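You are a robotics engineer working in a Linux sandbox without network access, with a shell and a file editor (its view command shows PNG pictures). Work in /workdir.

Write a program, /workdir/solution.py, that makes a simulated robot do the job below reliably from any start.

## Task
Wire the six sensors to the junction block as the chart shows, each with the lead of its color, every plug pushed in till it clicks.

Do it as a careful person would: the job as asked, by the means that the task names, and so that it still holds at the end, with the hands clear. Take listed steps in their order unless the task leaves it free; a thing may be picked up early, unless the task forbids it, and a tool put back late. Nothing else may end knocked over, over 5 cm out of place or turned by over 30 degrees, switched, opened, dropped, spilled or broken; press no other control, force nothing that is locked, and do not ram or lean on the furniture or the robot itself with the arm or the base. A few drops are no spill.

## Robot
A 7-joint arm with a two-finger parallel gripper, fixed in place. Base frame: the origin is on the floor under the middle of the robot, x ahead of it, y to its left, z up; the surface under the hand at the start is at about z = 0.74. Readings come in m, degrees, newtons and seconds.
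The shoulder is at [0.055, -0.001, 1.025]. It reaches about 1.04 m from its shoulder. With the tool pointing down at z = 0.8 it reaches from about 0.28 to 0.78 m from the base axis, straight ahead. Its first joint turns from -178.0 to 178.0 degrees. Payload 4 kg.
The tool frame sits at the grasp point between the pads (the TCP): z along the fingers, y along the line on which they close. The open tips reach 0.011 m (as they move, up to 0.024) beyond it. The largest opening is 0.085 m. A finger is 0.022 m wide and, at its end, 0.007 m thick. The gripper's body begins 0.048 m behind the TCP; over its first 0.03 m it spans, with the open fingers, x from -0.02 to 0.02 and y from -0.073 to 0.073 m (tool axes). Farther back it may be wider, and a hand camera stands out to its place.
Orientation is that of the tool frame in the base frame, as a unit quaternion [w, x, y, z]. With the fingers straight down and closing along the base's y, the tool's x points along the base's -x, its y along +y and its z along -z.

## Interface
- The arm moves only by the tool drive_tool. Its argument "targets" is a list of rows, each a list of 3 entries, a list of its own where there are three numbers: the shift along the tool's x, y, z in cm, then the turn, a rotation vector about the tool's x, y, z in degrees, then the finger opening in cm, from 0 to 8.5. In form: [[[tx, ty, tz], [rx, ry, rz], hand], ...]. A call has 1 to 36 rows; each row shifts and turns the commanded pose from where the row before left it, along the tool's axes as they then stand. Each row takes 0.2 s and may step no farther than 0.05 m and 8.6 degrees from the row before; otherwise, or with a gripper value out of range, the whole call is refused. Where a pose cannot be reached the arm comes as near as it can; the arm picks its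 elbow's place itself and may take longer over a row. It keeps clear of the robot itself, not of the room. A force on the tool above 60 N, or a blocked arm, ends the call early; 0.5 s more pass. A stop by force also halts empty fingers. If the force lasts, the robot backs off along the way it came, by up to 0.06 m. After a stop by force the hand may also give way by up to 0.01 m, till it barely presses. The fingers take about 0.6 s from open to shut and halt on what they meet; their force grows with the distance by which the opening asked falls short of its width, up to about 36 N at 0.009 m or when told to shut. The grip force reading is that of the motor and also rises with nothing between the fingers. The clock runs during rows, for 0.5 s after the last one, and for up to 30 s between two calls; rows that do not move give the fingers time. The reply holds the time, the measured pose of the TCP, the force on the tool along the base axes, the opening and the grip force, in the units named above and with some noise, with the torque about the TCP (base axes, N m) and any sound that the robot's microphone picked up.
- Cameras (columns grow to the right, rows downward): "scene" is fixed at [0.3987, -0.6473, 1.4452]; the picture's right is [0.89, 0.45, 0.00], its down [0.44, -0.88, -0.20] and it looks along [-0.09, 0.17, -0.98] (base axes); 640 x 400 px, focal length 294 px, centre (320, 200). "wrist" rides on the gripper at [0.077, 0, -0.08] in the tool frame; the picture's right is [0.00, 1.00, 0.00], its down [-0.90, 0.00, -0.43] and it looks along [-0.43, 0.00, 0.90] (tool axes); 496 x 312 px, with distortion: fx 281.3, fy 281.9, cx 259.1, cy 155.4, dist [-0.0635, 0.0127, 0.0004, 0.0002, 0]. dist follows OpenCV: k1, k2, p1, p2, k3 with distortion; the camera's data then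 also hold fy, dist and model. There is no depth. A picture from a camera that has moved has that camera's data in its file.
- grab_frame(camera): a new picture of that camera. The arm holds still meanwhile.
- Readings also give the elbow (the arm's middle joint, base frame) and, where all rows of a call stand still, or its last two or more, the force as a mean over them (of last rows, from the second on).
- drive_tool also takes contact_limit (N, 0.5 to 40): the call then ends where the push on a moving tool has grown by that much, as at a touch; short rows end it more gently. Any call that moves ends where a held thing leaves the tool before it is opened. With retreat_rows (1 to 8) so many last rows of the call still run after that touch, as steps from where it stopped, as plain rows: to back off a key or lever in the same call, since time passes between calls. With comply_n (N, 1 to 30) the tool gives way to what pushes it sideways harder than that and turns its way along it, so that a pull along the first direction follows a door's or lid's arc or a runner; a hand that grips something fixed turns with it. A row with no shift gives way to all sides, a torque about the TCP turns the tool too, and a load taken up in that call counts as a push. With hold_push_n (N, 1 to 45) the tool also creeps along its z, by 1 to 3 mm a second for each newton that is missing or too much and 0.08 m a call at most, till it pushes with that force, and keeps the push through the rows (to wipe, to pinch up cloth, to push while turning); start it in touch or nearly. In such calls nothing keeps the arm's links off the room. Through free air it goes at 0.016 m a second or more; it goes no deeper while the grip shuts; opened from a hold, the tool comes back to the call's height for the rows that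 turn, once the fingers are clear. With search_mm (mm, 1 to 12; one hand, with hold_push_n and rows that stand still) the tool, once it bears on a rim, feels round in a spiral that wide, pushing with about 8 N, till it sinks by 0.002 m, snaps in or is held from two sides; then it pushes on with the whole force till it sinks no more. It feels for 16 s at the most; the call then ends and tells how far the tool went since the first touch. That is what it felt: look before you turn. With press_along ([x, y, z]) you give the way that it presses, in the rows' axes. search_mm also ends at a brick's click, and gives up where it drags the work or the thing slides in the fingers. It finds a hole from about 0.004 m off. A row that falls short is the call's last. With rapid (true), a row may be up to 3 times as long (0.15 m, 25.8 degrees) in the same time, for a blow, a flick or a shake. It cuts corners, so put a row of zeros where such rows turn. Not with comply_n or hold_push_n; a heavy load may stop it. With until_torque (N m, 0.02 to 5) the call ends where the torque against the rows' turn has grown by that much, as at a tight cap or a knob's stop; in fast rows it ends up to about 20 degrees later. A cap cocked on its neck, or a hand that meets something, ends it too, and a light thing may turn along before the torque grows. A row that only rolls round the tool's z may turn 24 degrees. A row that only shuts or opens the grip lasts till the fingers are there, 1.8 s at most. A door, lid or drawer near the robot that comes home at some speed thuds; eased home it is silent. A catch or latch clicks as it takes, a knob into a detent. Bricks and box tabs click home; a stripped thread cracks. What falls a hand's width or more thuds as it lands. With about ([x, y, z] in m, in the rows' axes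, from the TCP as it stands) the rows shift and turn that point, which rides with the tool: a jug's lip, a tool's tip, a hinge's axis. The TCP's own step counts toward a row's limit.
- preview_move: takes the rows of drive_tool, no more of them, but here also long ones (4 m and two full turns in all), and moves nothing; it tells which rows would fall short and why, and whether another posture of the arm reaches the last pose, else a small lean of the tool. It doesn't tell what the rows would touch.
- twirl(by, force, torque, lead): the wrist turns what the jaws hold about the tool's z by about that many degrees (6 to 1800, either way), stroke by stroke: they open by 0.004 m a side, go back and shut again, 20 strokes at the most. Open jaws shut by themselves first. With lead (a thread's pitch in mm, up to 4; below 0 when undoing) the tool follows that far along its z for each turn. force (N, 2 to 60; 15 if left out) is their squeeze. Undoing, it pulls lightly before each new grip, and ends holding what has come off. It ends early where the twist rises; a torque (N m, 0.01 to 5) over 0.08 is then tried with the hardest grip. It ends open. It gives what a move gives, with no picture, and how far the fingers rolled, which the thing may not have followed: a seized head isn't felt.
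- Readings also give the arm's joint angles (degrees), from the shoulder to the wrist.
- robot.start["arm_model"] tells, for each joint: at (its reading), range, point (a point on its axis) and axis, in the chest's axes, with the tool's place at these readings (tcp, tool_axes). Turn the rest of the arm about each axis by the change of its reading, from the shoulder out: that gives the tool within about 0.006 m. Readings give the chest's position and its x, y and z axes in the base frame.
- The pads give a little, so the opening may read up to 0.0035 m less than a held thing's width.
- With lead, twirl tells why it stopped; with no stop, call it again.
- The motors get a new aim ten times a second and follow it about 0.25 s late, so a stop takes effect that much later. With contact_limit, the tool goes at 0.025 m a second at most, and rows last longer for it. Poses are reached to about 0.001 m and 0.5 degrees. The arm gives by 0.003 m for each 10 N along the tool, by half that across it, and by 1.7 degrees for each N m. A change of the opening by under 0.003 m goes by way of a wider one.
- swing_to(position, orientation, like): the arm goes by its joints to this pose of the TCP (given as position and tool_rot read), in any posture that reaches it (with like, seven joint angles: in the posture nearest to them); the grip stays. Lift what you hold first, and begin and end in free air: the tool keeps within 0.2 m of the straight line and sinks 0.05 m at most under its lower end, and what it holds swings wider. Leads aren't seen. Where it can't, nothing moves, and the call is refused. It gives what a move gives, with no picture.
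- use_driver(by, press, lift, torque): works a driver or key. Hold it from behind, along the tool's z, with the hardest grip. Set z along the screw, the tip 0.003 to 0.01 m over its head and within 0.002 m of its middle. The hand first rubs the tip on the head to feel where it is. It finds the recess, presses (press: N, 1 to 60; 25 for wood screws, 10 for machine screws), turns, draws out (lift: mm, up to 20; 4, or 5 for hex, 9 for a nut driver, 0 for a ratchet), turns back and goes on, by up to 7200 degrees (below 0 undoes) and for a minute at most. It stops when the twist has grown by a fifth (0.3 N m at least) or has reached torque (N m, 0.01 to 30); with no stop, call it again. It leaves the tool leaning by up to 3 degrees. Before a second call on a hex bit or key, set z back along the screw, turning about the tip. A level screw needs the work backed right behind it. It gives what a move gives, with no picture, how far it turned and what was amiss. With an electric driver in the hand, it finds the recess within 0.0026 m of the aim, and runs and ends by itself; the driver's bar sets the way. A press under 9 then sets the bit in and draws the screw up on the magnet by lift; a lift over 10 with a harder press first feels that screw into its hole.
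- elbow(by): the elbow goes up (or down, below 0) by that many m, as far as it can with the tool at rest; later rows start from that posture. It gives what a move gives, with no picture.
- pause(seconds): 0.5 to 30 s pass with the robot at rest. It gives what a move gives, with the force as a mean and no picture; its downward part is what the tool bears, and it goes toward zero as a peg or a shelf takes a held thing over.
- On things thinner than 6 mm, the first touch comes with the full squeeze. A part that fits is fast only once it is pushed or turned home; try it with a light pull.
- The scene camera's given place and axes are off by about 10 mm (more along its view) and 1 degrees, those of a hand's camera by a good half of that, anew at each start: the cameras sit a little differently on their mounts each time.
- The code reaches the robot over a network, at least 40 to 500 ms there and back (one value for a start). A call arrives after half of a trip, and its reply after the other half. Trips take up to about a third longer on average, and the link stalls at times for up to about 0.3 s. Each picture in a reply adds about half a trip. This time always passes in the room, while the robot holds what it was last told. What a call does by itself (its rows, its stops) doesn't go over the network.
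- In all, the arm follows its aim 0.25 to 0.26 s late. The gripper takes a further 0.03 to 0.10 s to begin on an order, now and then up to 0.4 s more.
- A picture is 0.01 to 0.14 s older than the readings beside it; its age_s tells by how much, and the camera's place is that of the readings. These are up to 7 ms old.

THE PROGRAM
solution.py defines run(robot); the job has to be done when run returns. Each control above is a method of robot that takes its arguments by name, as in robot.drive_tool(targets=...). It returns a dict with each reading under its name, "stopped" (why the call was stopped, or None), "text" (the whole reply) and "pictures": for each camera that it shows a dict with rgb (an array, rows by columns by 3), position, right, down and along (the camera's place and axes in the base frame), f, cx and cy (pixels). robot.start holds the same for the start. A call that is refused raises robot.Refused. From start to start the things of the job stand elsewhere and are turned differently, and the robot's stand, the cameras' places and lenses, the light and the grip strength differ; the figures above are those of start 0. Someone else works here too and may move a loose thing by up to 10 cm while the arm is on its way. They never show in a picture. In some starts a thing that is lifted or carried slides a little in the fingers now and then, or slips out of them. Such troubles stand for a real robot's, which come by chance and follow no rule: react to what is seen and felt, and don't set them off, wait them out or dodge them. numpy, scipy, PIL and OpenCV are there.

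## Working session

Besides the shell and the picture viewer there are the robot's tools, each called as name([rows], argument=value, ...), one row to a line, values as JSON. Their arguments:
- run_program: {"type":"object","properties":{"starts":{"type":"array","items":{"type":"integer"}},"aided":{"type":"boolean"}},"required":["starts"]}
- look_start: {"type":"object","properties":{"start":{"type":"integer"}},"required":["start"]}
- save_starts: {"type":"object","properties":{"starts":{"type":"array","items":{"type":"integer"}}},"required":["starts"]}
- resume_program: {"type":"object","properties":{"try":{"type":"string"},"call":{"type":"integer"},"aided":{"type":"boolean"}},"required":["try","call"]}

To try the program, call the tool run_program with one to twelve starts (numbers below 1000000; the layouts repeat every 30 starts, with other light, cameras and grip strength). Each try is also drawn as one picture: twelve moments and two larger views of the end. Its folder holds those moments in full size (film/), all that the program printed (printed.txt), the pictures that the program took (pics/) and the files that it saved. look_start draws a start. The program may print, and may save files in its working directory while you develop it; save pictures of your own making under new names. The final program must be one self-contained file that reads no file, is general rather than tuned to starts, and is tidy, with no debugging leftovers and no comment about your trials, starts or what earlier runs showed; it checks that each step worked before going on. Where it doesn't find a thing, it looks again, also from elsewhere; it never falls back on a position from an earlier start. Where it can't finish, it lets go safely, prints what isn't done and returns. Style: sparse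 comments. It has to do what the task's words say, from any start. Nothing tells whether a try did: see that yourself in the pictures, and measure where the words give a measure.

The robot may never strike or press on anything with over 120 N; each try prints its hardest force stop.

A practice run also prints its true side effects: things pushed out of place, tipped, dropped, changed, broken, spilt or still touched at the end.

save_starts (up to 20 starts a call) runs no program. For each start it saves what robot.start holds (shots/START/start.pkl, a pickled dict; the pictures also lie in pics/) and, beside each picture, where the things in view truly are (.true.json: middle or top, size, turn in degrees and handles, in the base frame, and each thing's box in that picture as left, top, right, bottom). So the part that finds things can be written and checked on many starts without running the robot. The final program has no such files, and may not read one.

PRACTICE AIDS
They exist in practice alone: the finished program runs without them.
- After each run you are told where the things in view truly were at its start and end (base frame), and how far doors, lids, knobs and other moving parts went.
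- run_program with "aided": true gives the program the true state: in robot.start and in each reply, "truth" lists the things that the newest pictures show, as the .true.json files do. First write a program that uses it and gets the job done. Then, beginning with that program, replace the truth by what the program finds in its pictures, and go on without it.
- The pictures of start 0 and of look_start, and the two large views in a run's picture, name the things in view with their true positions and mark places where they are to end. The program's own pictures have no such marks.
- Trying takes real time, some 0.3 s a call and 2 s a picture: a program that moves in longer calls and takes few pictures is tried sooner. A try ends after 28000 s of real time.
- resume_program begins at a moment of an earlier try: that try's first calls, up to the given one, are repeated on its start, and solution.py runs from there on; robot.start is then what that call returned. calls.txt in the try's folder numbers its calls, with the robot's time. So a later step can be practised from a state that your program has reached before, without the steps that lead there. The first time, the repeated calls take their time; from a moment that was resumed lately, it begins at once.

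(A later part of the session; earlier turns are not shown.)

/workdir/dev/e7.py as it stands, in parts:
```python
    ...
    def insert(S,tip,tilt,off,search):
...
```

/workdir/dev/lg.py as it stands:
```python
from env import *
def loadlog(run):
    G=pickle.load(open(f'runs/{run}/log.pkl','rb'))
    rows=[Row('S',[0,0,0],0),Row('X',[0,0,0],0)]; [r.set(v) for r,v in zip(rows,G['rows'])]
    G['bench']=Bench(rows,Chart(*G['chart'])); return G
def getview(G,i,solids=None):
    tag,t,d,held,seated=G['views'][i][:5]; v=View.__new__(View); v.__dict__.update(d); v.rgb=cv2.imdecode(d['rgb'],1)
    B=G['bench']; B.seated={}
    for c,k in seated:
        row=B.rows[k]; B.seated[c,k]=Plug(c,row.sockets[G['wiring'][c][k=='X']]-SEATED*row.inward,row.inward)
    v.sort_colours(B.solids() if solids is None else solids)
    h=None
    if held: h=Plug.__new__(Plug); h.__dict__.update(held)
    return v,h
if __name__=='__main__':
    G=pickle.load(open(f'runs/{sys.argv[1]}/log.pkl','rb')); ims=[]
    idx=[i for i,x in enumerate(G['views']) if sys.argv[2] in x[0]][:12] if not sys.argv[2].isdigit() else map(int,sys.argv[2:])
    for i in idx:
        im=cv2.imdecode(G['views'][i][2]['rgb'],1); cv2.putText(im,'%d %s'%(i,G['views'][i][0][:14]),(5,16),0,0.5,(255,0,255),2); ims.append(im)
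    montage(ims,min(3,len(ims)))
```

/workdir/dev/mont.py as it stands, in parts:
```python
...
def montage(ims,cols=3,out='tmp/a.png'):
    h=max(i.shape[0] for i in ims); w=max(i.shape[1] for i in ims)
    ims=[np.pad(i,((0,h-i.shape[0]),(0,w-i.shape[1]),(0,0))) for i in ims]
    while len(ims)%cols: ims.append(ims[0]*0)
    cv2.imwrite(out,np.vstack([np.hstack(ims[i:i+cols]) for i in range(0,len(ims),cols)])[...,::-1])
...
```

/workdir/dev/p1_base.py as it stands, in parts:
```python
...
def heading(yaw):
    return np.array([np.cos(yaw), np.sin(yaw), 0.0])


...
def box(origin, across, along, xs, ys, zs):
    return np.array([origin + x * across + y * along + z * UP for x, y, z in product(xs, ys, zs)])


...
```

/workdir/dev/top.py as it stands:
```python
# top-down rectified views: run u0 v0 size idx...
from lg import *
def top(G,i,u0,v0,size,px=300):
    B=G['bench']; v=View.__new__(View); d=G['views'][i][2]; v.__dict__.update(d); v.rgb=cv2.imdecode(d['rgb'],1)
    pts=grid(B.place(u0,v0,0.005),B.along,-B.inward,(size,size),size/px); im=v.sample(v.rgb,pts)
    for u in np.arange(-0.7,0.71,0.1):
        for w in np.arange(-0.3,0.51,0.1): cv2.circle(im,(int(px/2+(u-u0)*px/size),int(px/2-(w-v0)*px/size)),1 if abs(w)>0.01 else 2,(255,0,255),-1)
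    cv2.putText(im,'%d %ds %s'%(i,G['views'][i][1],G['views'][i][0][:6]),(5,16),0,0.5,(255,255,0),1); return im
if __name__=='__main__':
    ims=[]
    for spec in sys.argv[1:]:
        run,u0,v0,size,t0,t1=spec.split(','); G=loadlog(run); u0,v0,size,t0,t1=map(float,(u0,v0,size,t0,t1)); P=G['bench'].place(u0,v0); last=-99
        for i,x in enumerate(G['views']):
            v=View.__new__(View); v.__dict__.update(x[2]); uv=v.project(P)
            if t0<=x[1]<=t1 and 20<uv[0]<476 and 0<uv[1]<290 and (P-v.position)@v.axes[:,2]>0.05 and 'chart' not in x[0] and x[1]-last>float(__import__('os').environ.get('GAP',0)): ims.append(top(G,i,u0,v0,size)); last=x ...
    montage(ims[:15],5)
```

View /workdir/tmp/a.png

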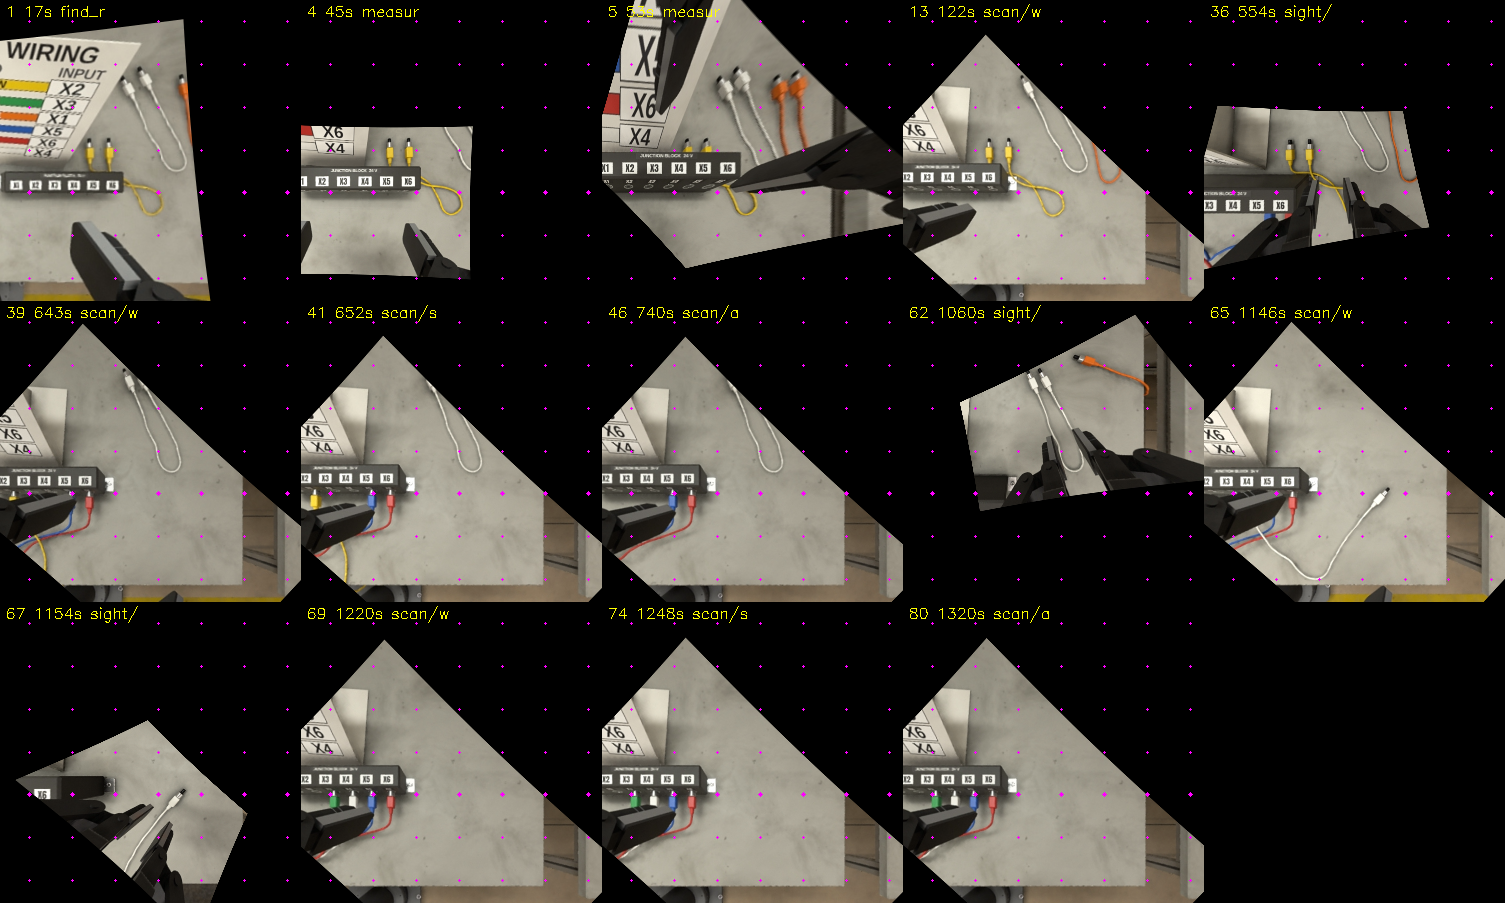

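```bash
cd /workdir; cat dev/p5_plug.py; sed -n 1,75p dev/p3_rail.py; cat shots/2/pics/*scene*.true.json | head -c 1500
```

```text
# ------------------------------------------------------------------- plugs

PLUG_HALF = 0.0075     # half the side of its square body
PLUG_TIP = 0.035       # from the middle of the body
SEATED = 0.0244        # from the middle of the body to the socket's face
SIDE, TOP, SLEEVE, NOSE = 1, 2, 3, 4


class Plug:
    """centre is the middle of its body, axis points toward its tip."""

    def __init__(self, colour, centre, axis, above=UP):
        self.colour, self.centre, self.axis = colour, np.array(centre, float), unit(axis)
        self.aside = unit(np.cross(above, self.axis))
        self.above = np.cross(self.axis, self.aside)
        self.body = self.nose = self.fit = 0.0   # how plainly it was seen
        self.crowded = self.covered = False

    def at(self, points):
        return self.centre + np.asarray(points, float) @ np.array([self.axis, self.aside, self.above])

    def moved(self, along=0.0, aside=0.0, above=0.0, yaw=0.0, pitch=0.0):
        axis = self.axis + np.tan(yaw) * self.aside + np.tan(pitch) * self.above
        return Plug(self.colour, self.at([along, aside, above]), axis, self.above)

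    def carried(self, shift, R):
        return Plug(self.colour, shift + R @ self.centre, R @ self.axis, R @ self.above)

    def solid(self):
        corners = list(product((-0.028, SEATED), (-0.0085, 0.0085), (-0.0085, 0.0085)))
        return Solid(self.at(corners), (*COLOURS, "black"))

    def inspect(self, view):
        """Notes whether other things lie where the fingers go, or across its back."""
        rest = np.ones_like(view.clear["table"])
        view.blank(rest, self.at(list(product((-0.03, 0.036), (-0.009, 0.009), (-0.008, 0.009)))))
        foreign = sum(ramp(view.maps[name], 0.3, 0.7) for name in COLOURS if name != self.colour)
        beside = [(s, side * t, -0.003) for s in np.linspace(-0.013, 0.013, 14) for side in (-1, 1) for t in np.linspace(0.009, 0.021, 7)]
        back = [(s, t, PLUG_HALF) for s in np.linspace(-0.011, 0.011, 12) for t in (-0.004, 0, 0.004)]
        self.crowded = view.sample((foreign + ramp(view.maps[self.colour], 0.3, 0.7)) * rest, self.at([beside])).mean() > 0.025
        self.covered = view.sample(foreign, self.at([back])).mean() > 0.15
        return self


def plug_parts():
    """Convex parts of a plug, as (kind, corners)."""
    def tube(*rings):
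        return np.array([(s, r * np.cos(a), r * np.sin(a)) for s, r in rings for a in np.arange(12) * np.pi / 6])

    edge = PLUG_HALF - 0.0015
    outline = [(y * a, z * b) for y, z in ((PLUG_HALF, edge), (edge, PLUG_HALF)) for a in (-1, 1) for b in (-1, 1)]
    return [(TOP, tube((-0.026, 0.0033), (-0.012, 0.005))),
            (SIDE, np.array([(s, y, z) for s in (-0.012, 0.0122) for y, z in outline])),
            (TOP, np.array(list(product((-0.012, 0.0122), (-0.007, 0.007), (PLUG_HALF,))))),
            (SLEEVE, tube((0.0122, 0.007), (0.025, 0.007))),
            (NOSE, tube((0.025, 0.00425), (PLUG_TIP, 0.00425)))]


PLUG_PARTS = plug_parts()


class Outline:
    """Compares a plug's outline with the piece of a picture around its expected place."""

    def __init__(self, view, plug, room=0.012):
        self.view = view
        corners = view.project(plug.at(list(product((-0.026 - room, PLUG_TIP + room), *[(-0.008 - room, 0.008 + room)] * 2))))
        pixel = np.linalg.norm(plug.centre - view.position) / view.focal[0]
        self.zoom, self.corner = pixel / 0.0004, corners.min(0)
        size = np.clip((corners.max(0) - self.corner) * self.zoom, 8, 400).astype(int)
        shift = np.array([[1 / self.zoom, 0, self.corner[0]], [0, 1 / self.zoom, self.corner[1]]])

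        def cut(image):
            return cv2.warpAffine(image, shift, tuple(size.tolist()), flags=cv2.INTER_LINEAR | cv2.WARP_INVERSE_MAP)

        self.clear, self.clear_black = cut(view.clear[plug.colour]), cut(view.clear["black"])
        self.colour, self.black = cut(view.maps[plug.colour]), cut(view.maps["black"])
        own, strict = self.colour - 0.5 * self.clear, plug.colour != "white"
        self.worth = np.stack([0 * own, own if strict else 0.3 * (own + 0.3 * self.clear), own,
                               0.5 * strict * (0.3 * self.clear - self.colour),
                               1.5 * (self.black - 0.5 * self.clear_black)]).reshape(5, -1)
        self.index = np.arange(self.worth.shape[1])

    def draw(self, plug):
        labels = np.zeros(self.colour.shape, np.uint8)
        level = (self.view.position - plug.centre) @ plug.axis
        for kind, corners in sorted(PLUG_PARTS, key=lambda part: -abs(np.clip(level, *part[1][[0, -1], 0]) - level)):
            uv = (self.view.project(plug.at(corners)) - self.corner) * self.zoom
            cv2.fillConvexPoly(labels, cv2.convexHull(np.round(16 * uv).astype(np.int32)), kind, shift=4)
        return labels

    def score(self, plug):
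        return self.worth[self.draw(plug).ravel(), self.index].sum() / 1500

    def rate(self, plug):
        labels = self.draw(plug)
        plug.body, sleeve, plug.nose = (float(image[labels == kind].sum() / max((labels == kind).sum(), 1)) for image, kind
                                        in ((self.colour, TOP), (self.colour, SLEEVE), (self.black, NOSE)))
        if plug.colour != "white":
            plug.body -= max(0.0, 1.5 * sleeve - 0.3)
        return plug


def fit_plug(plug, views, steps, leeway=None):
    """The plug moved, in the ways that steps names, to where the views show it."""
    outlines = [Outline(view, plug) for view in views]

    def score(x):
        by = dict(zip(steps, x))
        moved = plug.moved(**by)
        return sum(o.score(moved) for o in outlines) - sum(0.01 * (by[k] / size) ** 2 for k, size in (leeway or {}).items())

    x, value = climb(score, list(steps.values()))
    fitted = outlines[-1].rate(plug.moved(**dict(zip(steps, x))))
    fitted.fit = value
    return fitted


FLAT = dict(along=0.002, aside=0.002, yaw=0.1)


def plugs_in(view, colour, near, size, z=TABLE_Z + PLUG_HALF):
    """The plugs of a colour within a square, taken to lie level at height z; the plainest first."""
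    points = grid(np.array([*near[:2], z]), np.eye(3)[0], np.eye(3)[1], (size, size), 0.0015)
    mass = cv2.GaussianBlur(view.sample(view.maps[colour], points + PLUG_HALF * UP), (0, 0), 2.7)
    tops = np.argwhere((mass > 0.58) & (mass == ndimage.maximum_filter(mass, 9)))
    coloured = [(list(product((-9, -3, 3, 9), (-4.5, 0, 4.5), (7.5,))), 1.0), (list(product((-8, 0, 8), (-14, 14), (0,))), -0.5),
                ([(-18, 0, 4)], 0.3), ([(18, -3, 6), (18, 3, 6)], -0.3 * (colour != "white"))]
    black = [(list(product((27, 30), (-1.5, 1.5), (3,))), 0.8), ([(41, 0, 0), (30, -10, 0), (30, 10, 0)], -0.4)]
    guesses = [Plug(colour, along * heading(yaw), heading(yaw))
               for yaw in rad(np.arange(0, 360, 8)) for along in (-0.008, -0.004, 0, 0.004, 0.008)]
    probes = [(view.maps[name], np.array([guess.at(0.001 * np.array(spots)) for guess in guesses]), weight)
              for name, groups in ((colour, coloured), ("black", black)) for spots, weight in groups]
    rough = []
    for place in points[tuple(tops.T)]:
        scores = sum(weight * view.sample(image, spots + place).mean(1) for image, spots, weight in probes)
        best = guesses[scores.argmax()]
        rough.append((scores.max(), Plug(colour, best.centre + place, best.axis)))
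    found = []
    for score, plug in sorted(rough, key=lambda item: -item[0])[:20]:
        ring = plug.at([[(s, t, 0) for s in np.linspace(-0.02, 0.045, 12) for t in (-0.022, -0.015, 0.015, 0.022)]])
        on_table = view.sample(view.maps["table"], ring).sum() > 0.3 * view.sample(view.clear["table"], ring).sum()
        if score > 1.05 and on_table and all(np.linalg.norm(plug.centre - other.centre) > 0.013 for other in found):
            plug = fit_plug(plug, [view], FLAT)
            if plug.body > 0.55 and plug.nose > 0.3 and all(np.linalg.norm(plug.centre - other.centre) > 0.012 for other in found):
                found.append(plug)
    return found


def locate(first, second, views):
    """The plug that two views show at these places, or None if they can't be the same one."""
    rays = [unit(plug.centre - view.position) for plug, view in zip((first, second), views)]
    heights = TABLE_Z + PLUG_HALF + np.arange(0, 0.09, 0.001)
    a, b = (view.position + np.outer((heights - view.position[2]) / ray[2], ray) for view, ray in zip(views, rays))
    gaps = np.linalg.norm(a - b, axis=1)
    k = np.argmin(gaps + 0.05 * (heights - heights[0]))
    if gaps[k] > 0.005 or first.axis @ second.axis < 0.9:
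        return None
    flat = fit_plug(Plug(second.colour, b[0], second.axis * [1, 1, 0]), views, FLAT)
    free = fit_plug(Plug(second.colour, b[k], second.axis), views, dict(FLAT, above=0.002, pitch=0.1),
                    dict(above=0.01, pitch=0.15))
    raised = free.centre[2] - heights[0] > 0.0015 + 0.012 * abs(free.axis[2])
    return free if raised and free.fit > flat.fit + 0.04 else flat


# -------------------------------------------------------- sensors and block

LABEL_HEIGHT = 0.072
LABEL_SIZE = (0.024, 0.018)
PITCH = 0.04
SOCKET_FROM_LABEL = (0.016, 0.032)   # in front, below
SENSORS, BLOCK = "S", "X"
RAIL = ((SENSORS, -0.15), (BLOCK, 0.15))


class Row:
    """Six sockets side by side; yaw is the way a plug goes in."""

    def __init__(self, kind, centre, yaw):
        self.kind = kind
        self.set(np.array([*centre, yaw, PITCH, *SOCKET_FROM_LABEL]))

    def set(self, values):
        self.values = values
        self.centre, self.yaw = values[:3], values[3]
        self.inward = heading(self.yaw)
        self.along = np.cross(self.inward, UP)
        self.labels = self.centre + np.outer(np.arange(6) - 2.5, self.along) * values[4]
        self.sockets = self.labels - values[5] * self.inward - values[6] * UP

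    def solids(self):
        foot = np.array([*self.sockets.mean(0)[:2], TABLE_Z])
        if self.kind == SENSORS:
            half, depth, rail, looks = 0.114, 0.053, 0.146, ("yellow", "orange", "red", "white", "black")
        else:
            half, depth, rail, looks = 0.124, 0.046, 0.142, ("white", "black")
        return [Solid(box(foot, self.along, self.inward, (-half, half), (0, depth), (0, LABEL_HEIGHT + 0.001)), looks),
                Solid(box(foot, self.along, self.inward, (-rail, rail), (0.004, 0.046), (0, 0.009)), ("white", "black"))]


def white_and_yellow(rgb):
    image = rgb.astype(np.float32) / 255
    return image.min(2), np.maximum(np.minimum(image[..., 0], image[..., 1]) - image[..., 2], 0)


def top_pattern(rows, step):
    """Whiteness, yellowness and outline of the tops of rows (kind, place along the rail)."""
    fine = 3
    length = 2 * max(abs(place) for _, place in rows) + 0.26
    x, y, _ = np.moveaxis(grid(np.zeros(3), np.eye(3)[0], np.eye(3)[1], (length, 0.08), step), -1, 0)
    white, yellow, mask = np.zeros((3,) + x.shape)
    for dx, dy in (np.mgrid[:fine, :fine].reshape(2, -1).T - (fine - 1) / 2) * step / fine:
        for kind, place in rows:
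            along, back = x + dx - place, y + dy
            side = abs(along % PITCH - PITCH / 2)
            label = (side < LABEL_SIZE[0] / 2) & (abs(back) < LABEL_SIZE[1] / 2) & (abs(along) < 3 * PITCH)
            text = (side < 0.007) & (abs(back) < 0.006)
            if kind == SENSORS:
                top = (side < 0.0135) & (back > -0.016) & (back < 0.035) & (abs(along) < 3 * PITCH)
                yellow += 0.6 * (top & ~label & (np.hypot(side, back - 0.023) > 0.0065))
            else:
                top = (abs(along) < 0.122) & (back > -0.015) & (back < 0.027)
            white += 0.2 * top + label * np.where(text, 0.35, 0.7)
            mask += top
    return (white / fine ** 2, yellow / fine ** 2), (mask > 0.7 * fine ** 2).astype(np.float32)


def match_tops(view, rows, centre, yaws, lifts, size, step):
    """How well the rows fit the picture at best, and the rows in that place."""
    patterns, mask = top_pattern(rows, step)
    channels, unhidden = white_and_yellow(view.rgb), view.unhidden()
    best = (-1.0, None)
    for yaw, lift in product(yaws, lifts):
        inward = heading(yaw)
        along = np.cross(inward, UP)
        points = grid(centre + lift * UP, along, inward, size, step)
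        seen = (view.sample(unhidden, points) > 0.99).astype(np.float32)
        a, b, score = peak(correlate([view.sample(c, points) for c in channels], seen, patterns, mask, 0.7))
{"time_s": 0.0, "things": [{"name": "yellow lead", "centre": [0.484, -0.331, 0.785], "corners": [[0.544, -0.401, 0.747], [0.555, -0.357, 0.748], [0.445, -0.276, 0.831], [0.421, -0.314, 0.794]], "top_z": 0.836, "box": [380, 119, 417, 131]}, {"name": "yellow plug", "centre": [0.582, -0.364, 0.747], "size": [0.015, 0.015, 0.059], "yaw": -104.0, "tilt": 90, "foot_top_z": [0.74, 0.755], "box": [367, 125, 380, 131]}, {"name": "yellow plug", "centre": [0.571, -0.408, 0.748], "size": [0.015, 0.015, 0.059], "yaw": -104.0, "tilt": 90, "foot_top_z": [0.74, 0.755], "box": [372, 120, 386, 126]}, {"name": "green lead", "centre": [0.414, 0.453, 0.743], "corners": [[0.514, 0.416, 0.747], [0.52, 0.46, 0.747], [0.328, 0.482, 0.742], [0.32, 0.452, 0.742]], "top_z": 0.747, "box": [298, 311, 409, 395]}, {"name": "green plug", "centre": [0.548, 0.457, 0.747], "size": [0.015, 0.015, 0.059], "yaw": -98.0, "tilt": 90, "foot_top_z": [0.74, 0.755], "box": [272, 315, 300, 334]}, {"name": "green plug", "centre": [0.542, 0.412, 0.747], "size": [0.015, 0.015, 0.059], "yaw": -98.0, "tilt": 90, "foot_top_z": [0.74, 0.755], "box": [286, 296, 312, 314]}, {"name": "orange lead", "centre": [0.384, -0.585, 0.743], "corners": [[0.473, -0.644, 0.747], [0.49, -0.602, 0.747], [0.306, -0.536, 0.742], [0.3, -0.573, 0.742]], "top_z": 0.747, "box": [407, 104, 452, 123]}, {"name": "orange plug", "centre": [0.515, -0.612, 0.747], "size": [0.015, 0.015, 0.059], "yaw": -111.0, "tilt": 90, "foot_top_z": [0.74, 0.755], "box": 
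```

```bash
cd /workdir; cat dev/p1_base.py
```

```text
"""Wires six sensors to a junction block as the chart behind them shows."""
from contextlib import suppress
from itertools import combinations, product

import cv2
import numpy as np
from scipy import ndimage
from scipy.optimize import least_squares, linear_sum_assignment, minimize
from scipy.spatial import ConvexHull, cKDTree
from scipy.spatial.transform import Rotation

UP = np.array([0.0, 0.0, 1.0])
rad = np.radians


class Trouble(Exception):
    """A step that did not work."""


class Empty(Trouble):
    """The fingers closed on nothing."""


# ---------------------------------------------------------------- geometry

def unit(v):
    v = np.asarray(v, float)
    return v / np.linalg.norm(v)


def heading(yaw):
    return np.array([np.cos(yaw), np.sin(yaw), 0.0])


def bearing(v):
    return float(np.arctan2(v[1], v[0]))


def wrap(angle):
    return (angle + np.pi) % (2 * np.pi) - np.pi


def turn(rotvec):
    return cv2.Rodrigues(np.asarray(rotvec, float))[0]


def rotvec(matrix):
    return Rotation.from_matrix(matrix).as_rotvec()


def tool_axes(yaw, tilt=0.0):
    """Fingers down and leaning by tilt toward yaw, the camera on that side."""
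    z = np.sin(tilt) * heading(yaw) - np.cos(tilt) * UP
    x = np.cos(tilt) * heading(yaw) + np.sin(tilt) * UP
    return np.column_stack([x, np.cross(z, x), z])


def box(origin, across, along, xs, ys, zs):
    return np.array([origin + x * across + y * along + z * UP for x, y, z in product(xs, ys, zs)])


class Solid:
    """A convex thing to keep clear of; `looks` names the tints it may be mistaken for."""

    def __init__(self, corners, looks=()):
        self.corners, self.looks = corners, looks
        self.planes = ConvexHull(corners).equations

    def distance(self, points):
        return (points @ self.planes[:, :3].T + self.planes[:, 3]).max(-1)


def climb(score, steps):
    """The offsets from zero at which score is highest, and its value there."""
    steps = np.array(steps, float)
    x = np.zeros(len(steps))
    for size in (1.0, 0.4):
        simplex = x + size * np.vstack([np.zeros(len(x)), np.eye(len(x))])
        result = minimize(lambda y: -score(y * steps), x, method="Nelder-Mead",
                          options=dict(initial_simplex=simplex, xatol=0.04, fatol=np.inf, maxfev=60 * len(x)))
        x = result.x
    return x * steps, -result.fun


# --------------------------------------------------------------------- arm

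FINGER_TIP = 0.0243   # beyond the TCP, when nearly shut
TABLE_Z = 0.74


def finger(opening, side):
    """Four corners at each of five cross-sections of a finger, from its tip back, in tool axes."""
    gap, back = opening / 2, 0.0133 * (opening / 0.085) ** 3
    sections = [(0.011, gap, gap + 0.0075, FINGER_TIP - back), (0.012, gap, gap + 0.013, 0.013 - back),
                (0.014, gap, gap + 0.016, -0.005 - back), (0.02, gap - 0.005, gap + 0.033, -0.027 - back),
                (0.02, 0.0, 0.066 + 0.15 * gap, -0.068 - back)]
    return np.array([[(a * x, side * y, z) for a in (-1, 1) for y in (inner, outer)] for x, inner, outer, z in sections])


def hand_balls(opening):
    """Middles (tool axes) and radii of balls that cover the fingers, the cameras and the wrist."""
    ends = np.array([finger(opening, side) for side in (-1, 1)])
    cuts = np.concatenate([ends[:, :-1] * s + ends[:, 1:] * (1 - s) for s in np.linspace(0, 1, 5)])
    rim = [np.outer((a, 1 - a), (b, 1 - b)).ravel() for a, b in product(np.linspace(0, 1, 5), (0, 0.5, 1)) if a % 1 * (b % 1) == 0]
    fingers = (np.array(rim) @ cuts).reshape(-1, 3)
    rest = np.array([(0, 0, -z, 0.043) for z in np.arange(0.1, 0.32, 0.035)]
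                    + [(0.05, 0, -0.1, 0.022), (0.085, 0, -0.093, 0.026), (-0.055, 0, -0.13, 0.025),
                       (0.06, -0.03, -0.18, 0.028), (0.06, 0.03, -0.18, 0.028)])
    return np.vstack([fingers, rest[:, :3]]), np.concatenate([np.zeros(len(fingers)), rest[:, 3]])


def cylindrical(p, R):
    """A pose as bearing, radius, height, yaw against the bearing, and lean."""
    side = bearing(p)
    R = turn(-side * UP) @ R
    hinge = np.cross(-UP, R[:, 2])
    lean = hinge * np.arccos(np.clip(-R[2, 2], -1, 1)) / max(np.linalg.norm(hinge), 1e-9)
    return np.array([side, np.hypot(p[0], p[1]), p[2], bearing(turn(-lean) @ R[:, 0]), lean[0], lean[1]])


def route(stops):
    """Poses from stop to stop that go round the robot and keep the last joint off its limit."""
    poses = []
    for start, goal in zip(stops, stops[1:]):
        a, b = cylindrical(*start), cylindrical(*goal)
        n = int(max(np.linalg.norm(goal[0] - start[0]) / 0.035, np.abs(b - a)[3:].max() / 0.11)) + 1
        for side, r, z, yaw, *lean in np.linspace(a, b, n + 1)[1:]:
            poses.append((r * heading(side) + z * UP, turn(side * UP) @ turn([*lean, 0]) @ tool_axes(yaw)))
    return poses


class Kinematics:
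    def __init__(self, start):
        model = start["arm_model"]
        chest = np.array(start["chest position"])
        frame = np.array(start["chest axes"]).T
        self.at = rad(model["at"])
        self.low, self.high = rad(model["range"]).T
        self.points = np.array(model["point"]) @ frame.T + chest
        self.axes = np.array([unit(frame @ a) for a in model["axis"]])
        self.tcp = frame @ model["tcp"] + chest
        self.tool = Rotation.from_matrix(frame @ np.array(model["tool_axes"]).T).as_matrix()

    def forward(self, q):
        R, t = np.eye(3), np.zeros(3)
        points, axes = [], []
        for point, axis, angle in zip(self.points, self.axes, q - self.at):
            points.append(R @ point + t)
            axes.append(R @ axis)
            R = R @ turn(axis * angle)
            t = points[-1] - R @ point
        p = R @ self.tcp + t
        axes = np.array(axes)
        return p, R @ self.tool, np.hstack([np.cross(axes, p - np.array(points)), axes]).T, points

    def solve(self, p, R, margin=rad(4)):
        """Joint angles with the elbow up that reach the pose, or None."""
        side = bearing(p - 0.3 * R[:, 2])
        q = np.array([side, 0.7, 0.0, 1.5, 0.0, 0.6, wrap(bearing(R[:, 1]) + np.pi / 2 - side)])
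        low, high = self.low + margin, self.high - margin
        low[3] = max(low[3], rad(18))
        weights = np.array([1.0, 1.0, 0.3, 1.0, 0.5, 1.0, 1.0])
        for _ in range(60):
            at, axes, J, _ = self.forward(q)
            error = np.concatenate([p - at, 0.3 * rotvec(R @ axes.T)])
            if np.linalg.norm(error) < 5e-4:
                return q
            J[3:] *= 0.3
            free = weights.copy()
            for _ in range(2):
                step = free * (J.T @ np.linalg.solve((J * free) @ J.T + 1e-4 * np.eye(6), error))
                free[((q <= low) & (step < 0)) | ((q >= high) & (step > 0))] = 0
            q = np.clip(q + step * min(1.0, 0.4 / max(np.abs(step).max(), 1e-9)), low, high)
        return None

    def forearm(self, q):
        points = self.forward(q)[3]
        return np.linspace(points[3], points[5], 8)

    @staticmethod
    def stable(q):
        """Whether the elbow is up and ahead of the shoulder; rows keep such a posture."""
        return q is not None and q[1] > rad(7) and abs(q[2]) < rad(75)

    def near(self, p, R):
        """The pose itself or else one close to it that a stable posture reaches."""
        outward = heading(bearing(p))
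        shifts = (0, -0.05, -0.1, -0.15) + (0.05, 0.1) * bool(p[2] > TABLE_Z + 0.3)
        for lean, shift in sorted(product(range(-60, 61, 10), shifts), key=lambda x: abs(x[0]) + 500 * abs(x[1])):
            pose = p + shift * outward, turn(rad(lean) * np.cross(outward, UP)) @ R
            if self.stable(self.solve(*pose)):
                return pose
        return p, R


class Arm:
    """Drives the tool to poses in the base frame."""

    def __init__(self, robot):
        self.robot = robot
        self.kinematics = Kinematics(robot.start)
        self.sounds = []
        self.read(robot.start)
        self.opening = min(0.085, self.width)

    def read(self, reply):
        self.reply = reply
        self.position = np.array(reply["position"], float)
        w, x, y, z = reply["tool_rot"]
        self.axes = Rotation.from_quat([x, y, z, w]).as_matrix()
        self.force = np.array(reply.get("mean force", reply["contact_force"]), float)
        self.width, self.joints = reply["width"], rad(reply["joint angles"])
        if reply.get("heard"):
            self.sounds.append(str(reply["heard"]))
        return reply

    def clicked(self):
        return any("snap" in sound or "click" in sound for sound in self.sounds)

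    def drive(self, rows, rest=0, **options):
        """Runs rows of (shift, turn); tells whether all of them ran."""
        rows = [[(100 * np.asarray(shift)).tolist(), np.degrees(spin).tolist(), 100 * self.opening]
                for shift, spin in list(rows) + [(np.zeros(3), np.zeros(3))] * rest]
        for i in range(0, len(rows), 36):
            reply = self.read(self.robot.drive_tool(targets=rows[i:i + 36], **options))
            if reply["stopped"] or "out of reach" in reply["text"]:
                return False
        return True

    def follow(self, poses, step=0.04, swivel=8.0, **options):
        rows, p0, R0 = [], self.position, self.axes
        for p, R in poses:
            spin = rotvec(R0.T @ R)
            n = int(max(np.linalg.norm(p - p0) / step, np.degrees(np.linalg.norm(spin)) / swivel)) + 1
            rows += [((R0 @ turn(spin * i / n)).T @ (p - p0) / n, spin / n) for i in range(n)]
            p0, R0 = p, R
        return self.drive(rows, **options)

    def move(self, p, R=None, **options):
        return self.follow([(p, self.axes if R is None else R)], **options)

    def shift(self, by, step=0.04, **options):
        n = int(np.linalg.norm(by) / step) + 1
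        return self.drive([(self.axes.T @ by / n, np.zeros(3))] * n, **options)

    def miss(self, p, R):
        return np.linalg.norm(p - self.position), np.degrees(np.linalg.norm(rotvec(R @ self.axes.T)))

    def settle(self, p, R, within=0.0005, tries=4):
        """Corrects the pose till the readings agree with it."""
        for _ in range(tries):
            off, askew = self.miss(p, R)
            if off < within and askew < 0.5:
                break
            self.move(p, R if askew > 0.4 else self.axes, step=0.02, rest=1)
        off, askew = self.miss(p, R)
        return off < 0.003 and askew < 2

    def grip(self, opening):
        self.opening = opening
        self.drive([], rest=2)

    def swing(self, p, R):
        q = self.kinematics.solve(p, R)
        if q is None:
            return False
        x, y, z, w = Rotation.from_matrix(R).as_quat().tolist()
        try:
            self.read(self.robot.swing_to(position=p.tolist(), orientation=[w, x, y, z], like=np.degrees(q).tolist()))
        except self.robot.Refused:
            return False
        return self.miss(p, R)[0] < 0.01
```

```bash
mkdir -p /workdir/dev/toy; cd /workdir/dev/toy; cat > rod.py <<'E'
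# my own toy model of one lead on the bench (rail frame: x=u, y=v, z above table)
import mujoco, numpy as np, cv2
from scipy.spatial.transform import Rotation as Rot, Slerp
rad=np.radians
def lead_xml(name,pos,yaw,curl,k=0.01,mp=0.012,mc=0.03,N=22,fl=0.0,damp=None,rng=None,bend=4,mu=0.6,kt=1):
    # first plug at pos, axis along heading(yaw+90); cable leaves backward; curl=+1: twin on the right
    L=0.45/N; damp=damp or 0.05*k
    ang=np.zeros(N+1); m=N//2
    w={2:[.5,1,.5],3:[1,1,1],4:[.35,1,1,1,.35]}[bend]; w=np.array(w,float); w*=(np.pi+0.07)/w.sum(); ang[m-len(w)//2:m+len(w)//2+1]=w
    if rng is not None:
        e=rng.normal(0,0.05,N+1); ang+=e-np.roll(e,1)*0.5-np.roll(e,-1)*0.5
    col=f'contype="1" conaffinity="1" friction="{mu}"'
    def plug(s,x0): return f'<geom type="box" size=".0122 .0075 .0075" pos="{x0} 0 0" mass="{mp*.5}" {col}/><geom type="capsule" size=".0055" fromto="{x0+s*.014} 0 0 {x0+s*.03} 0 0" mass="{mp*.4}" {col}/><geom type="capsule" size=".004" fromto="{x0-s*.012} 0 0 {x0-s*.022} 0 0" mass="{mp*.1}" {col}/>'
    x=f'<body name="{name}a" pos="{pos[0]} {pos[1]} {pos[2]}" euler="0 0 {yaw-np.pi/2}"><freejoint/>{plug(-1,0)}'
    for i in range(N+1):
        x+=f'<body name="{name}{i}" pos="{0.026 if i==0 else L} 0 0" euler="0 0 {curl*ang[i]}"><joint type="ball" stiffness="{k}" damping="{damp}" frictionloss="{fl}" armature="2e-6"/>'
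        x+=f'<geom type="capsule" size=".0028" fromto="0 0 0 {L} 0 0" mass="{mc*L}" {col}/>' if i<N else plug(1,0.026)+f'<site name="{name}b" pos="0.026 0 0"/>'
    return x+'</body>'*(N+2)
class World:
    def __init__(s,leads,dt=0.002,mu=0.6,**kw):
        s.names=[l[0] for l in leads]; s.N=kw.get('N',22)
        xml=f'''<mujoco><compiler angle="radian"/><option timestep="{dt}" integrator="implicitfast" cone="elliptic" impratio="10"/><worldbody>
        <geom type="box" size=".6 .38 .02" pos="0 .17 -.02" friction="{mu}"/>
        <geom type="box" size=".114 .026 .036" pos="-.15 .026 .036" friction="{mu}"/><geom type="box" size=".124 .023 .036" pos=".15 .023 .036" friction="{mu}"/><geom type="box" size=".295 .02 .004" pos="0 .025 .004" friction="{mu}"/>
        <body name="hand" mocap="true"/>{''.join(lead_xml(*l,mu=mu,**kw) for l in leads)}</worldbody>
        <equality><weld name="w" body1="hand" body2="{s.names[0]}a" active="false" relpose="0 0 0 1 0 0 0" solref="0.01 1"/><weld name="seat" body1="world" body2="{s.names[0]}a" active="false" solref="0.01 1"/></equality></mujoco>'''
        s.m=mujoco.MjModel.from_xml_string(xml); s.d=mujoco.MjData(s.m); s.trace=[]; mujoco.mj_forward(s.m,s.d)
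    def wait(s,t):
        for _ in range(int(t/0.1+.5)): mujoco.mj_step(s.m,s.d,int(0.1/s.m.opt.timestep)); s.trace.append(s.line())
    def line(s,n=None):
        n=n or s.names[0]; b=s.m.body(n+'a').id
        return np.vstack([s.d.xpos[b:b+s.N+2],s.d.site(n+'b').xpos])
    def free(s,n=None):
        n=n or s.names[0]; a=s.d.site(n+'b').xmat.reshape(3,3)[:,0]
        return s.d.site(n+'b').xpos.copy(),np.degrees(np.arctan2(a[0],a[1])),np.degrees(np.arcsin(a[2]))
    def take(s,body='a'):
        b=s.d.body(s.names[0]+body); s.m.eq_obj2id[0]=b.id
        s.d.mocap_pos[0]=b.xpos; s.d.mocap_quat[0]=b.xquat; s.d.eq_active[0]=1
    def drop(s): s.d.eq_active[0]=0
    @property
    def p(s): return s.d.mocap_pos[0].copy()
    @property
    def R(s): return Rot.from_quat(np.roll(s.d.mocap_quat[0],-1))
    def go(s,p,R=None,speed=0.06):
        R=s.R if R is None else R; p=np.array(p,float); p0=s.p; sl=Slerp([0,1],Rot.concatenate([s.R,R]))
        T=max(np.linalg.norm(p-p0)/speed,(s.R.inv()*R).magnitude()/rad(25),0.1); n=int(T/0.01)+1; ts=np.arange(1,n+1)/n; Q=np.roll(sl(ts).as_quat(),1,1)
        for i,t in enumerate(ts):
            s.d.mocap_pos[0]=p0+t*(p-p0); s.d.mocap_quat[0]=Q[i]; mujoco.mj_step(s.m,s.d,int(0.01/s.m.opt.timestep+.5))
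            if i%10==9: s.trace.append(s.line())
def att(yaw,pitch=0,roll=0):
    # held plug heading yaw (deg, ccw from +v), nose up by pitch
    return Rot.from_euler('ZYX',[rad(yaw)-np.pi/2,rad(pitch),rad(roll)])
def draw(traces,every=10,px=300,box=(-0.05,0.65,-0.35,0.35),others=()):
    S=px/(box[1]-box[0]); cols=[]
    for tr in traces:
        top=np.full((px,px,3),255,np.uint8); fr=top.copy()
        T=lambda P:np.c_[(P[:,0]-box[0])*S,(box[3]-P[:,1])*S].astype(np.int32); F=lambda P:np.c_[(P[:,0]-box[0])*S,px-20-P[:,2]*S].astype(np.int32)
        cv2.rectangle(top,*map(tuple,T(np.array([[-.6,-.21],[.6,.55]]))),(200,200,200)); cv2.rectangle(top,*map(tuple,T(np.array([[-.274,0],[.274,.046]]))),(0,0,0))
        for u in np.arange(-.6,.61,.1):
            for v in np.arange(-.3,.31,.1): cv2.circle(top,tuple(T(np.array([[u,v]]))[0]),1,(255,0,255),-1)
        ls=tr[::every]+[tr[-1]]
        for i,l in enumerate(ls):
            c=(int(220*(1-i/len(ls))),120,int(255*i/len(ls))) if i<len(ls)-1 else (0,0,0)
            cv2.polylines(top,[T(l)],False,c,1,16); cv2.polylines(fr,[F(l)],False,c,1,16)
        low=np.vstack(tr); low=low[low[:,2]<0.016]
        for q in T(low): cv2.circle(top,tuple(q),0,(0,200,0),-1)
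        cols.append(np.vstack([top,fr]))
    cv2.imwrite('/workdir/tmp/a.png',np.hstack(cols))
E
cat > cal.py <<'E'
from rod import *
import time,sys
obs={.059:(-245,218,7),.107:(-202,234,7),.159:(-181,261,7),.211:(-169,269,7),.262:(-173,271,12),.312:(-173,271,13),.365:(-215,230,18),.417:(-212,236,25),.469:(-219,173,29),.52:(-206,157,65)}
print('obs',' '.join('%d,%d,%d'%(p[0]+202,p[1]-206,p[2]) for p in obs.values()))
for k,mp,mu in [(0.005,.012,.6),(0.01,.012,.6),(0.02,.012,.6),(0.04,.012,.6),(0.02,.012,1.0),(0.02,.012,.3),(0.02,.005,.6)]:
    t=time.time(); w=World([('r',(0.4,0.1,0.0076),rad(-15),-1)],k=k,mp=mp,mu=mu); w.wait(1); w.take(); out=[]
    for z in obs:
        w.go((0.4,0.1+0.008*max(0,z-.24)/.28,z),att(-15+15*max(0,z-.24)/.28,40*max(0,z-.24)/.28),0.03); out.append('%d,%d,%d'%tuple(1000*(w.free()[0]-[0.4,0.1,0])))
    w=World([('r',(0.45,-0.02,0.0076),0,1)],k=k,mp=mp,mu=mu); w.wait(1); w.take(); w.go((0.45,-0.05,0.04)); w.go((-0.1,-0.05,0.04)); w.wait(3)
    print(k,mp,mu,' '.join(out),'| open %.2f v%.2f y%d'%(w.free()[0][0]+0.1,w.free()[0][1],w.free()[1]),'%.1fs'%(time.time()-t))
E
python3 cal.py
```

```text
obs -43,12,7 0,28,7 21,55,7 33,63,7 29,65,12 29,65,13 -13,24,18 -10,30,25 -17,-33,29 -4,-49,65
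0.005 0.012 0.6 -31,9,7 -31,9,7 -31,10,7 -33,10,7 -34,10,7 -34,10,7 -33,10,7 -22,16,8 -30,19,18 -40,34,34 | open 0.45 v-0.05 y82 6.3s
0.01 0.012 0.6 -31,9,7 -31,9,7 -32,10,7 -32,11,7 -32,11,7 -25,14,7 -40,15,8 -35,18,14 -38,29,27 -8,-22,36 | open 0.44 v-0.05 y80 5.4s
0.02 0.012 0.6 -31,9,7 -31,10,7 -31,10,7 -43,14,7 -41,14,8 -36,15,10 -35,20,19 -35,27,26 -36,36,31 -1,-56,50 | open 0.40 v-0.06 y75 4.3s
0.04 0.012 0.6 -31,10,7 -30,14,7 -33,17,11 -35,20,13 -34,21,15 -32,25,20 -31,29,25 -30,35,29 -31,-9,34 -25,-40,72 | open 0.34 v-0.08 y64 3.8s
0.02 0.012 1.0 -31,9,7 -31,10,7 -31,10,7 -44,15,7 -42,14,8 -36,15,11 -35,20,19 -34,27,26 -35,36,31 1,-68,51 | open 0.43 v-0.05 y79 4.1s
0.02 0.012 0.3 -31,9,7 -30,17,7 -31,40,7 -44,43,7 -43,44,8 -41,45,10 -39,49,17 -39,55,25 -40,57,31 0,-54,50 | open 0.34 v-0.09 y66 4.4s
0.02 0.005 0.6 -31,10,7 -29,18,7 -37,36,10 -45,37,8 -45,39,10 -42,41,14 -42,46,21 -42,53,27 -41,22,33 -37,-9,65 | open 0.37 v-0.06 y67 4.2s
```

```bash
cd /workdir/dev/toy; sed -i 's/^for k,mp,mu in .*/for k,mp,mu in [(k,mp,mu) for k in (0.02,0.035,0.06) for mp in (0.005,0.012) for mu in (0.2,0.35)]:/' cal.py; python3 cal.py
```

```text
obs -43,12,7 0,28,7 21,55,7 33,63,7 29,65,12 29,65,13 -13,24,18 -10,30,25 -17,-33,29 -4,-49,65
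0.02 0.005 0.2 -31,11,7 -29,28,7 -31,57,8 -49,83,8 -50,84,8 -48,86,12 -47,90,19 -53,64,27 -55,0,33 -40,-27,64 | open 0.24 v-0.14 y54 4.3s
0.02 0.005 0.35 -31,10,7 -29,24,7 -33,51,9 -46,63,8 -46,65,9 -44,67,13 -43,71,20 -44,77,26 -46,12,33 -39,-18,64 | open 0.30 v-0.09 y55 4.0s
0.02 0.012 0.2 -31,10,7 -29,23,7 -29,52,7 -43,62,7 -43,63,8 -41,64,10 -40,68,17 -40,74,24 -39,39,32 -1,-39,48 | open 0.27 v-0.13 y58 4.4s
0.02 0.012 0.35 -31,9,7 -31,13,7 -31,31,7 -44,34,7 -44,35,8 -41,36,10 -39,40,18 -39,47,25 -40,55,31 -1,-50,49 | open 0.35 v-0.08 y68 4.5s
0.035 0.005 0.2 -31,13,7 -29,29,7 -33,56,10 -40,70,11 -40,72,13 -39,75,18 -52,52,24 -66,13,30 -51,-37,45 -57,-27,94 | open 0.18 v-0.09 y37 4.2s
0.035 0.005 0.35 -31,11,7 -29,27,7 -34,52,10 -37,59,11 -37,61,13 -36,64,19 -36,66,24 -51,25,30 -52,-40,45 -57,-24,93 | open 0.23 v-0.09 y44 4.0s
0.035 0.012 0.2 -31,11,7 -29,26,7 -31,48,9 -36,51,11 -36,52,13 -34,55,17 -33,59,23 -37,40,29 -40,-11,34 -28,-36,67 | open 0.23 v-0.13 y53 4.1s
0.035 0.012 0.35 -31,10,7 -29,21,7 -33,32,9 -35,36,12 -35,36,13 -34,39,18 -33,44,24 -32,50,28 -34,5,34 -27,-31,66 | open 0.29 v-0.11 y58 4.0s
0.06 0.005 0.2 -31,14,7 -30,29,8 -34,55,10 -35,58,12 -40,51,17 -50,37,23 -67,9,28 -74,-10,50 -72,-12,95 -77,-8,142 | open 0.13 v-0.07 y22 3.8s
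0.06 0.005 0.35 -31,13,7 -30,28,8 -32,49,10 -33,52,13 -32,54,17 -39,42,22 -57,14,28 -73,-9,50 -73,-12,95 -76,-8,142 | open 0.18 v-0.08 y32 3.7s
0.06 0.012 0.2 -30,13,7 -28,28,7 -30,39,10 -32,42,13 -31,44,17 -30,47,21 -38,26,27 -47,-6,32 -35,-45,46 -41,-33,94 | open 0.18 v-0.10 y42 3.9s
0.06 0.012 0.35 -31,11,7 -29,24,7 -31,30,11 -32,32,13 -31,34,17 -30,37,22 -28,41,26 -38,3,31 -36,-45,46 -40,-33,94 | open 0.23 v-0.11 y50 3.8s
```

```bash
cd /workdir/dev/toy; cat > cur.py <<'E'
from rod import *
import sys
def lift(w,foot,H=0.53):
    w.take(); w.go(w.p+[0,0,.05],speed=.025); w.go((*foot,.24),speed=.025); w.go((*foot,H),att(30,40),.025)
def plug(w,u0):
    w.go((u0,-0.085,.17),att(0)); w.go((u0,-0.065,.11)); w.go((u0,-.06,.06),speed=.025); w.go((u0,-.0244,.04),speed=.02); w.wait(1)
def cur(w,u0,u=0.42,v=-0.01):
    lift(w,(w.d.body('ra').xpos[0],w.d.body('ra').xpos[1]-0.07))
    w.go((u,v,.53),att(35,40)); w.wait(1); w.trace=[]
    w.go((u-.05,v-.02,.3)); w.go((u0+.08,-.08,.2),att(17),.1); plug(w,u0)
def report(w):
    p,y,pt=w.free(); low=np.vstack(w.trace); low=low[low[:,2]<0.016]
    return '(%.2f %.2f y%d%s | umax %.2f vmin %.2f)'%(p[0],p[1],y,' z%.2f p%d'%(p[2],pt) if abs(p[2]-.0075)>.003 else '',low[:,0].max(),low[:,1].min())
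if __name__=='__main__':
    tr=[]
    for k,mp,mu in [(0.025,.007,.33),(0.025,.007,.25),(0.035,.007,.35),(0.035,.012,.25)]:
        out=[]
        for u0 in (0.05,0.09,0.13,0.21):
            w=World([('r',(0.4,0.15,0.0076),0,1)],k=k,mp=mp,mu=mu); w.wait(.5); cur(w,u0); out.append(report(w)); tr.append(w.trace)
        print(k,mp,mu,*out)
    draw(tr[:4],8,350)
E
python3 cur.py
```

```text
0.025 0.007 0.33 (0.26 -0.10 y47 | umax 0.53 vmin -0.28) (0.30 -0.09 y45 | umax 0.53 vmin -0.28) (0.32 -0.09 y42 | umax 0.53 vmin -0.28) (0.37 -0.08 y33 | umax 0.53 vmin -0.28)
0.025 0.007 0.25 (0.24 -0.11 y47 | umax 0.52 vmin -0.28) (0.28 -0.10 y45 | umax 0.52 vmin -0.28) (0.31 -0.09 y42 | umax 0.52 vmin -0.28) (0.38 -0.08 y36 | umax 0.52 vmin -0.28)
0.035 0.007 0.35 (0.24 -0.10 y47 | umax 0.49 vmin -0.28) (0.28 -0.10 y44 | umax 0.49 vmin -0.28) (0.31 -0.09 y41 | umax 0.49 vmin -0.28) (0.37 -0.07 y32 | umax 0.49 vmin -0.28)
0.035 0.012 0.25 (0.25 -0.11 y50 | umax 0.51 vmin -0.28) (0.29 -0.11 y48 | umax 0.51 vmin -0.28) (0.32 -0.10 y45 | umax 0.51 vmin -0.28) (0.38 -0.08 y38 | umax 0.51 vmin -0.28)
```

View /workdir/tmp/a.png

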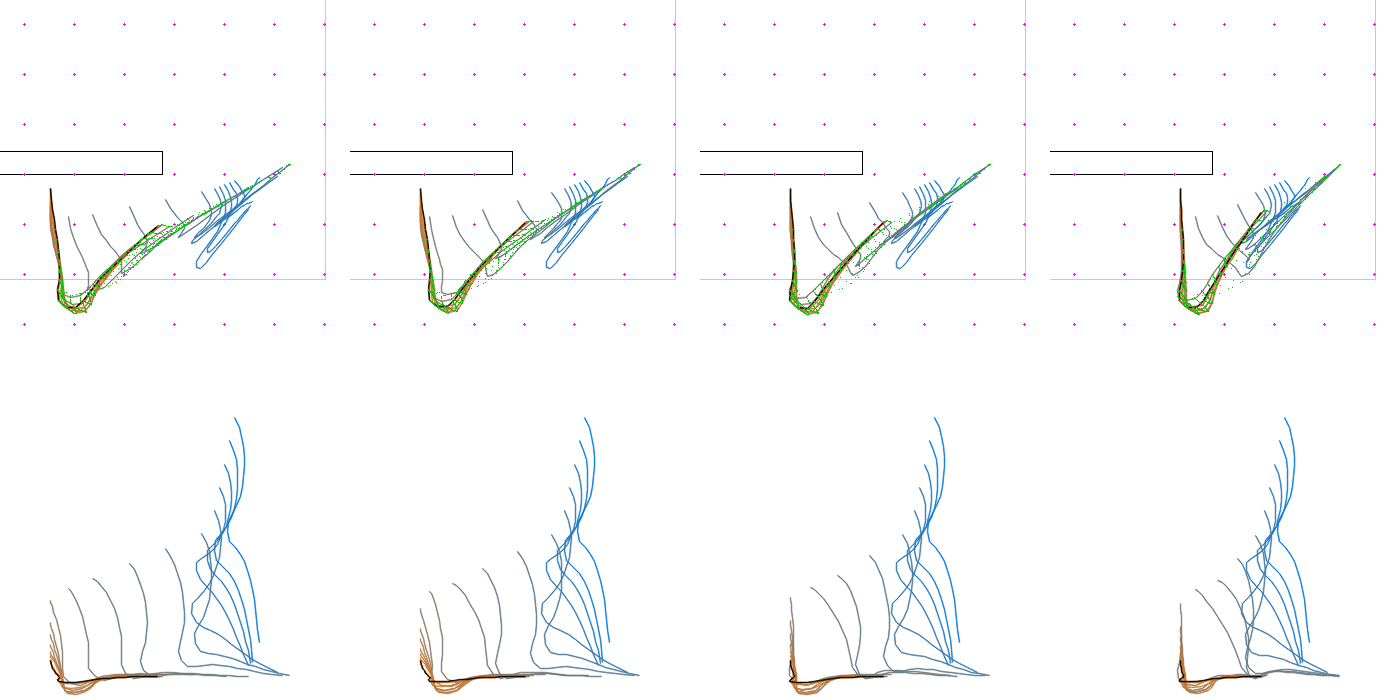

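```bash
cd /workdir; cat > tmp/v.py <<'E'
import sys; sys.path.insert(0,'dev')
from top import *
ims=[]
for run,i,u0 in [('026_start32',36,-0.3),('026_start41',65,0.35),('026_start32',64,-0.25)]:
    G=loadlog(run); ims.append(top(G,i,u0,-0.05,0.5,480))
for run in ('026_start31','026_start46','026_start52'):
    G=loadlog(run); B=G['bench']
    idx=[i for i,x in enumerate(G['views']) if 'doubt' in x[0]]
    ims.append(top(G,idx[0],-0.1,-0.05,0.5,480))
montage(ims,3)
E
python3 tmp/v.py
```

```text
(no output)
```

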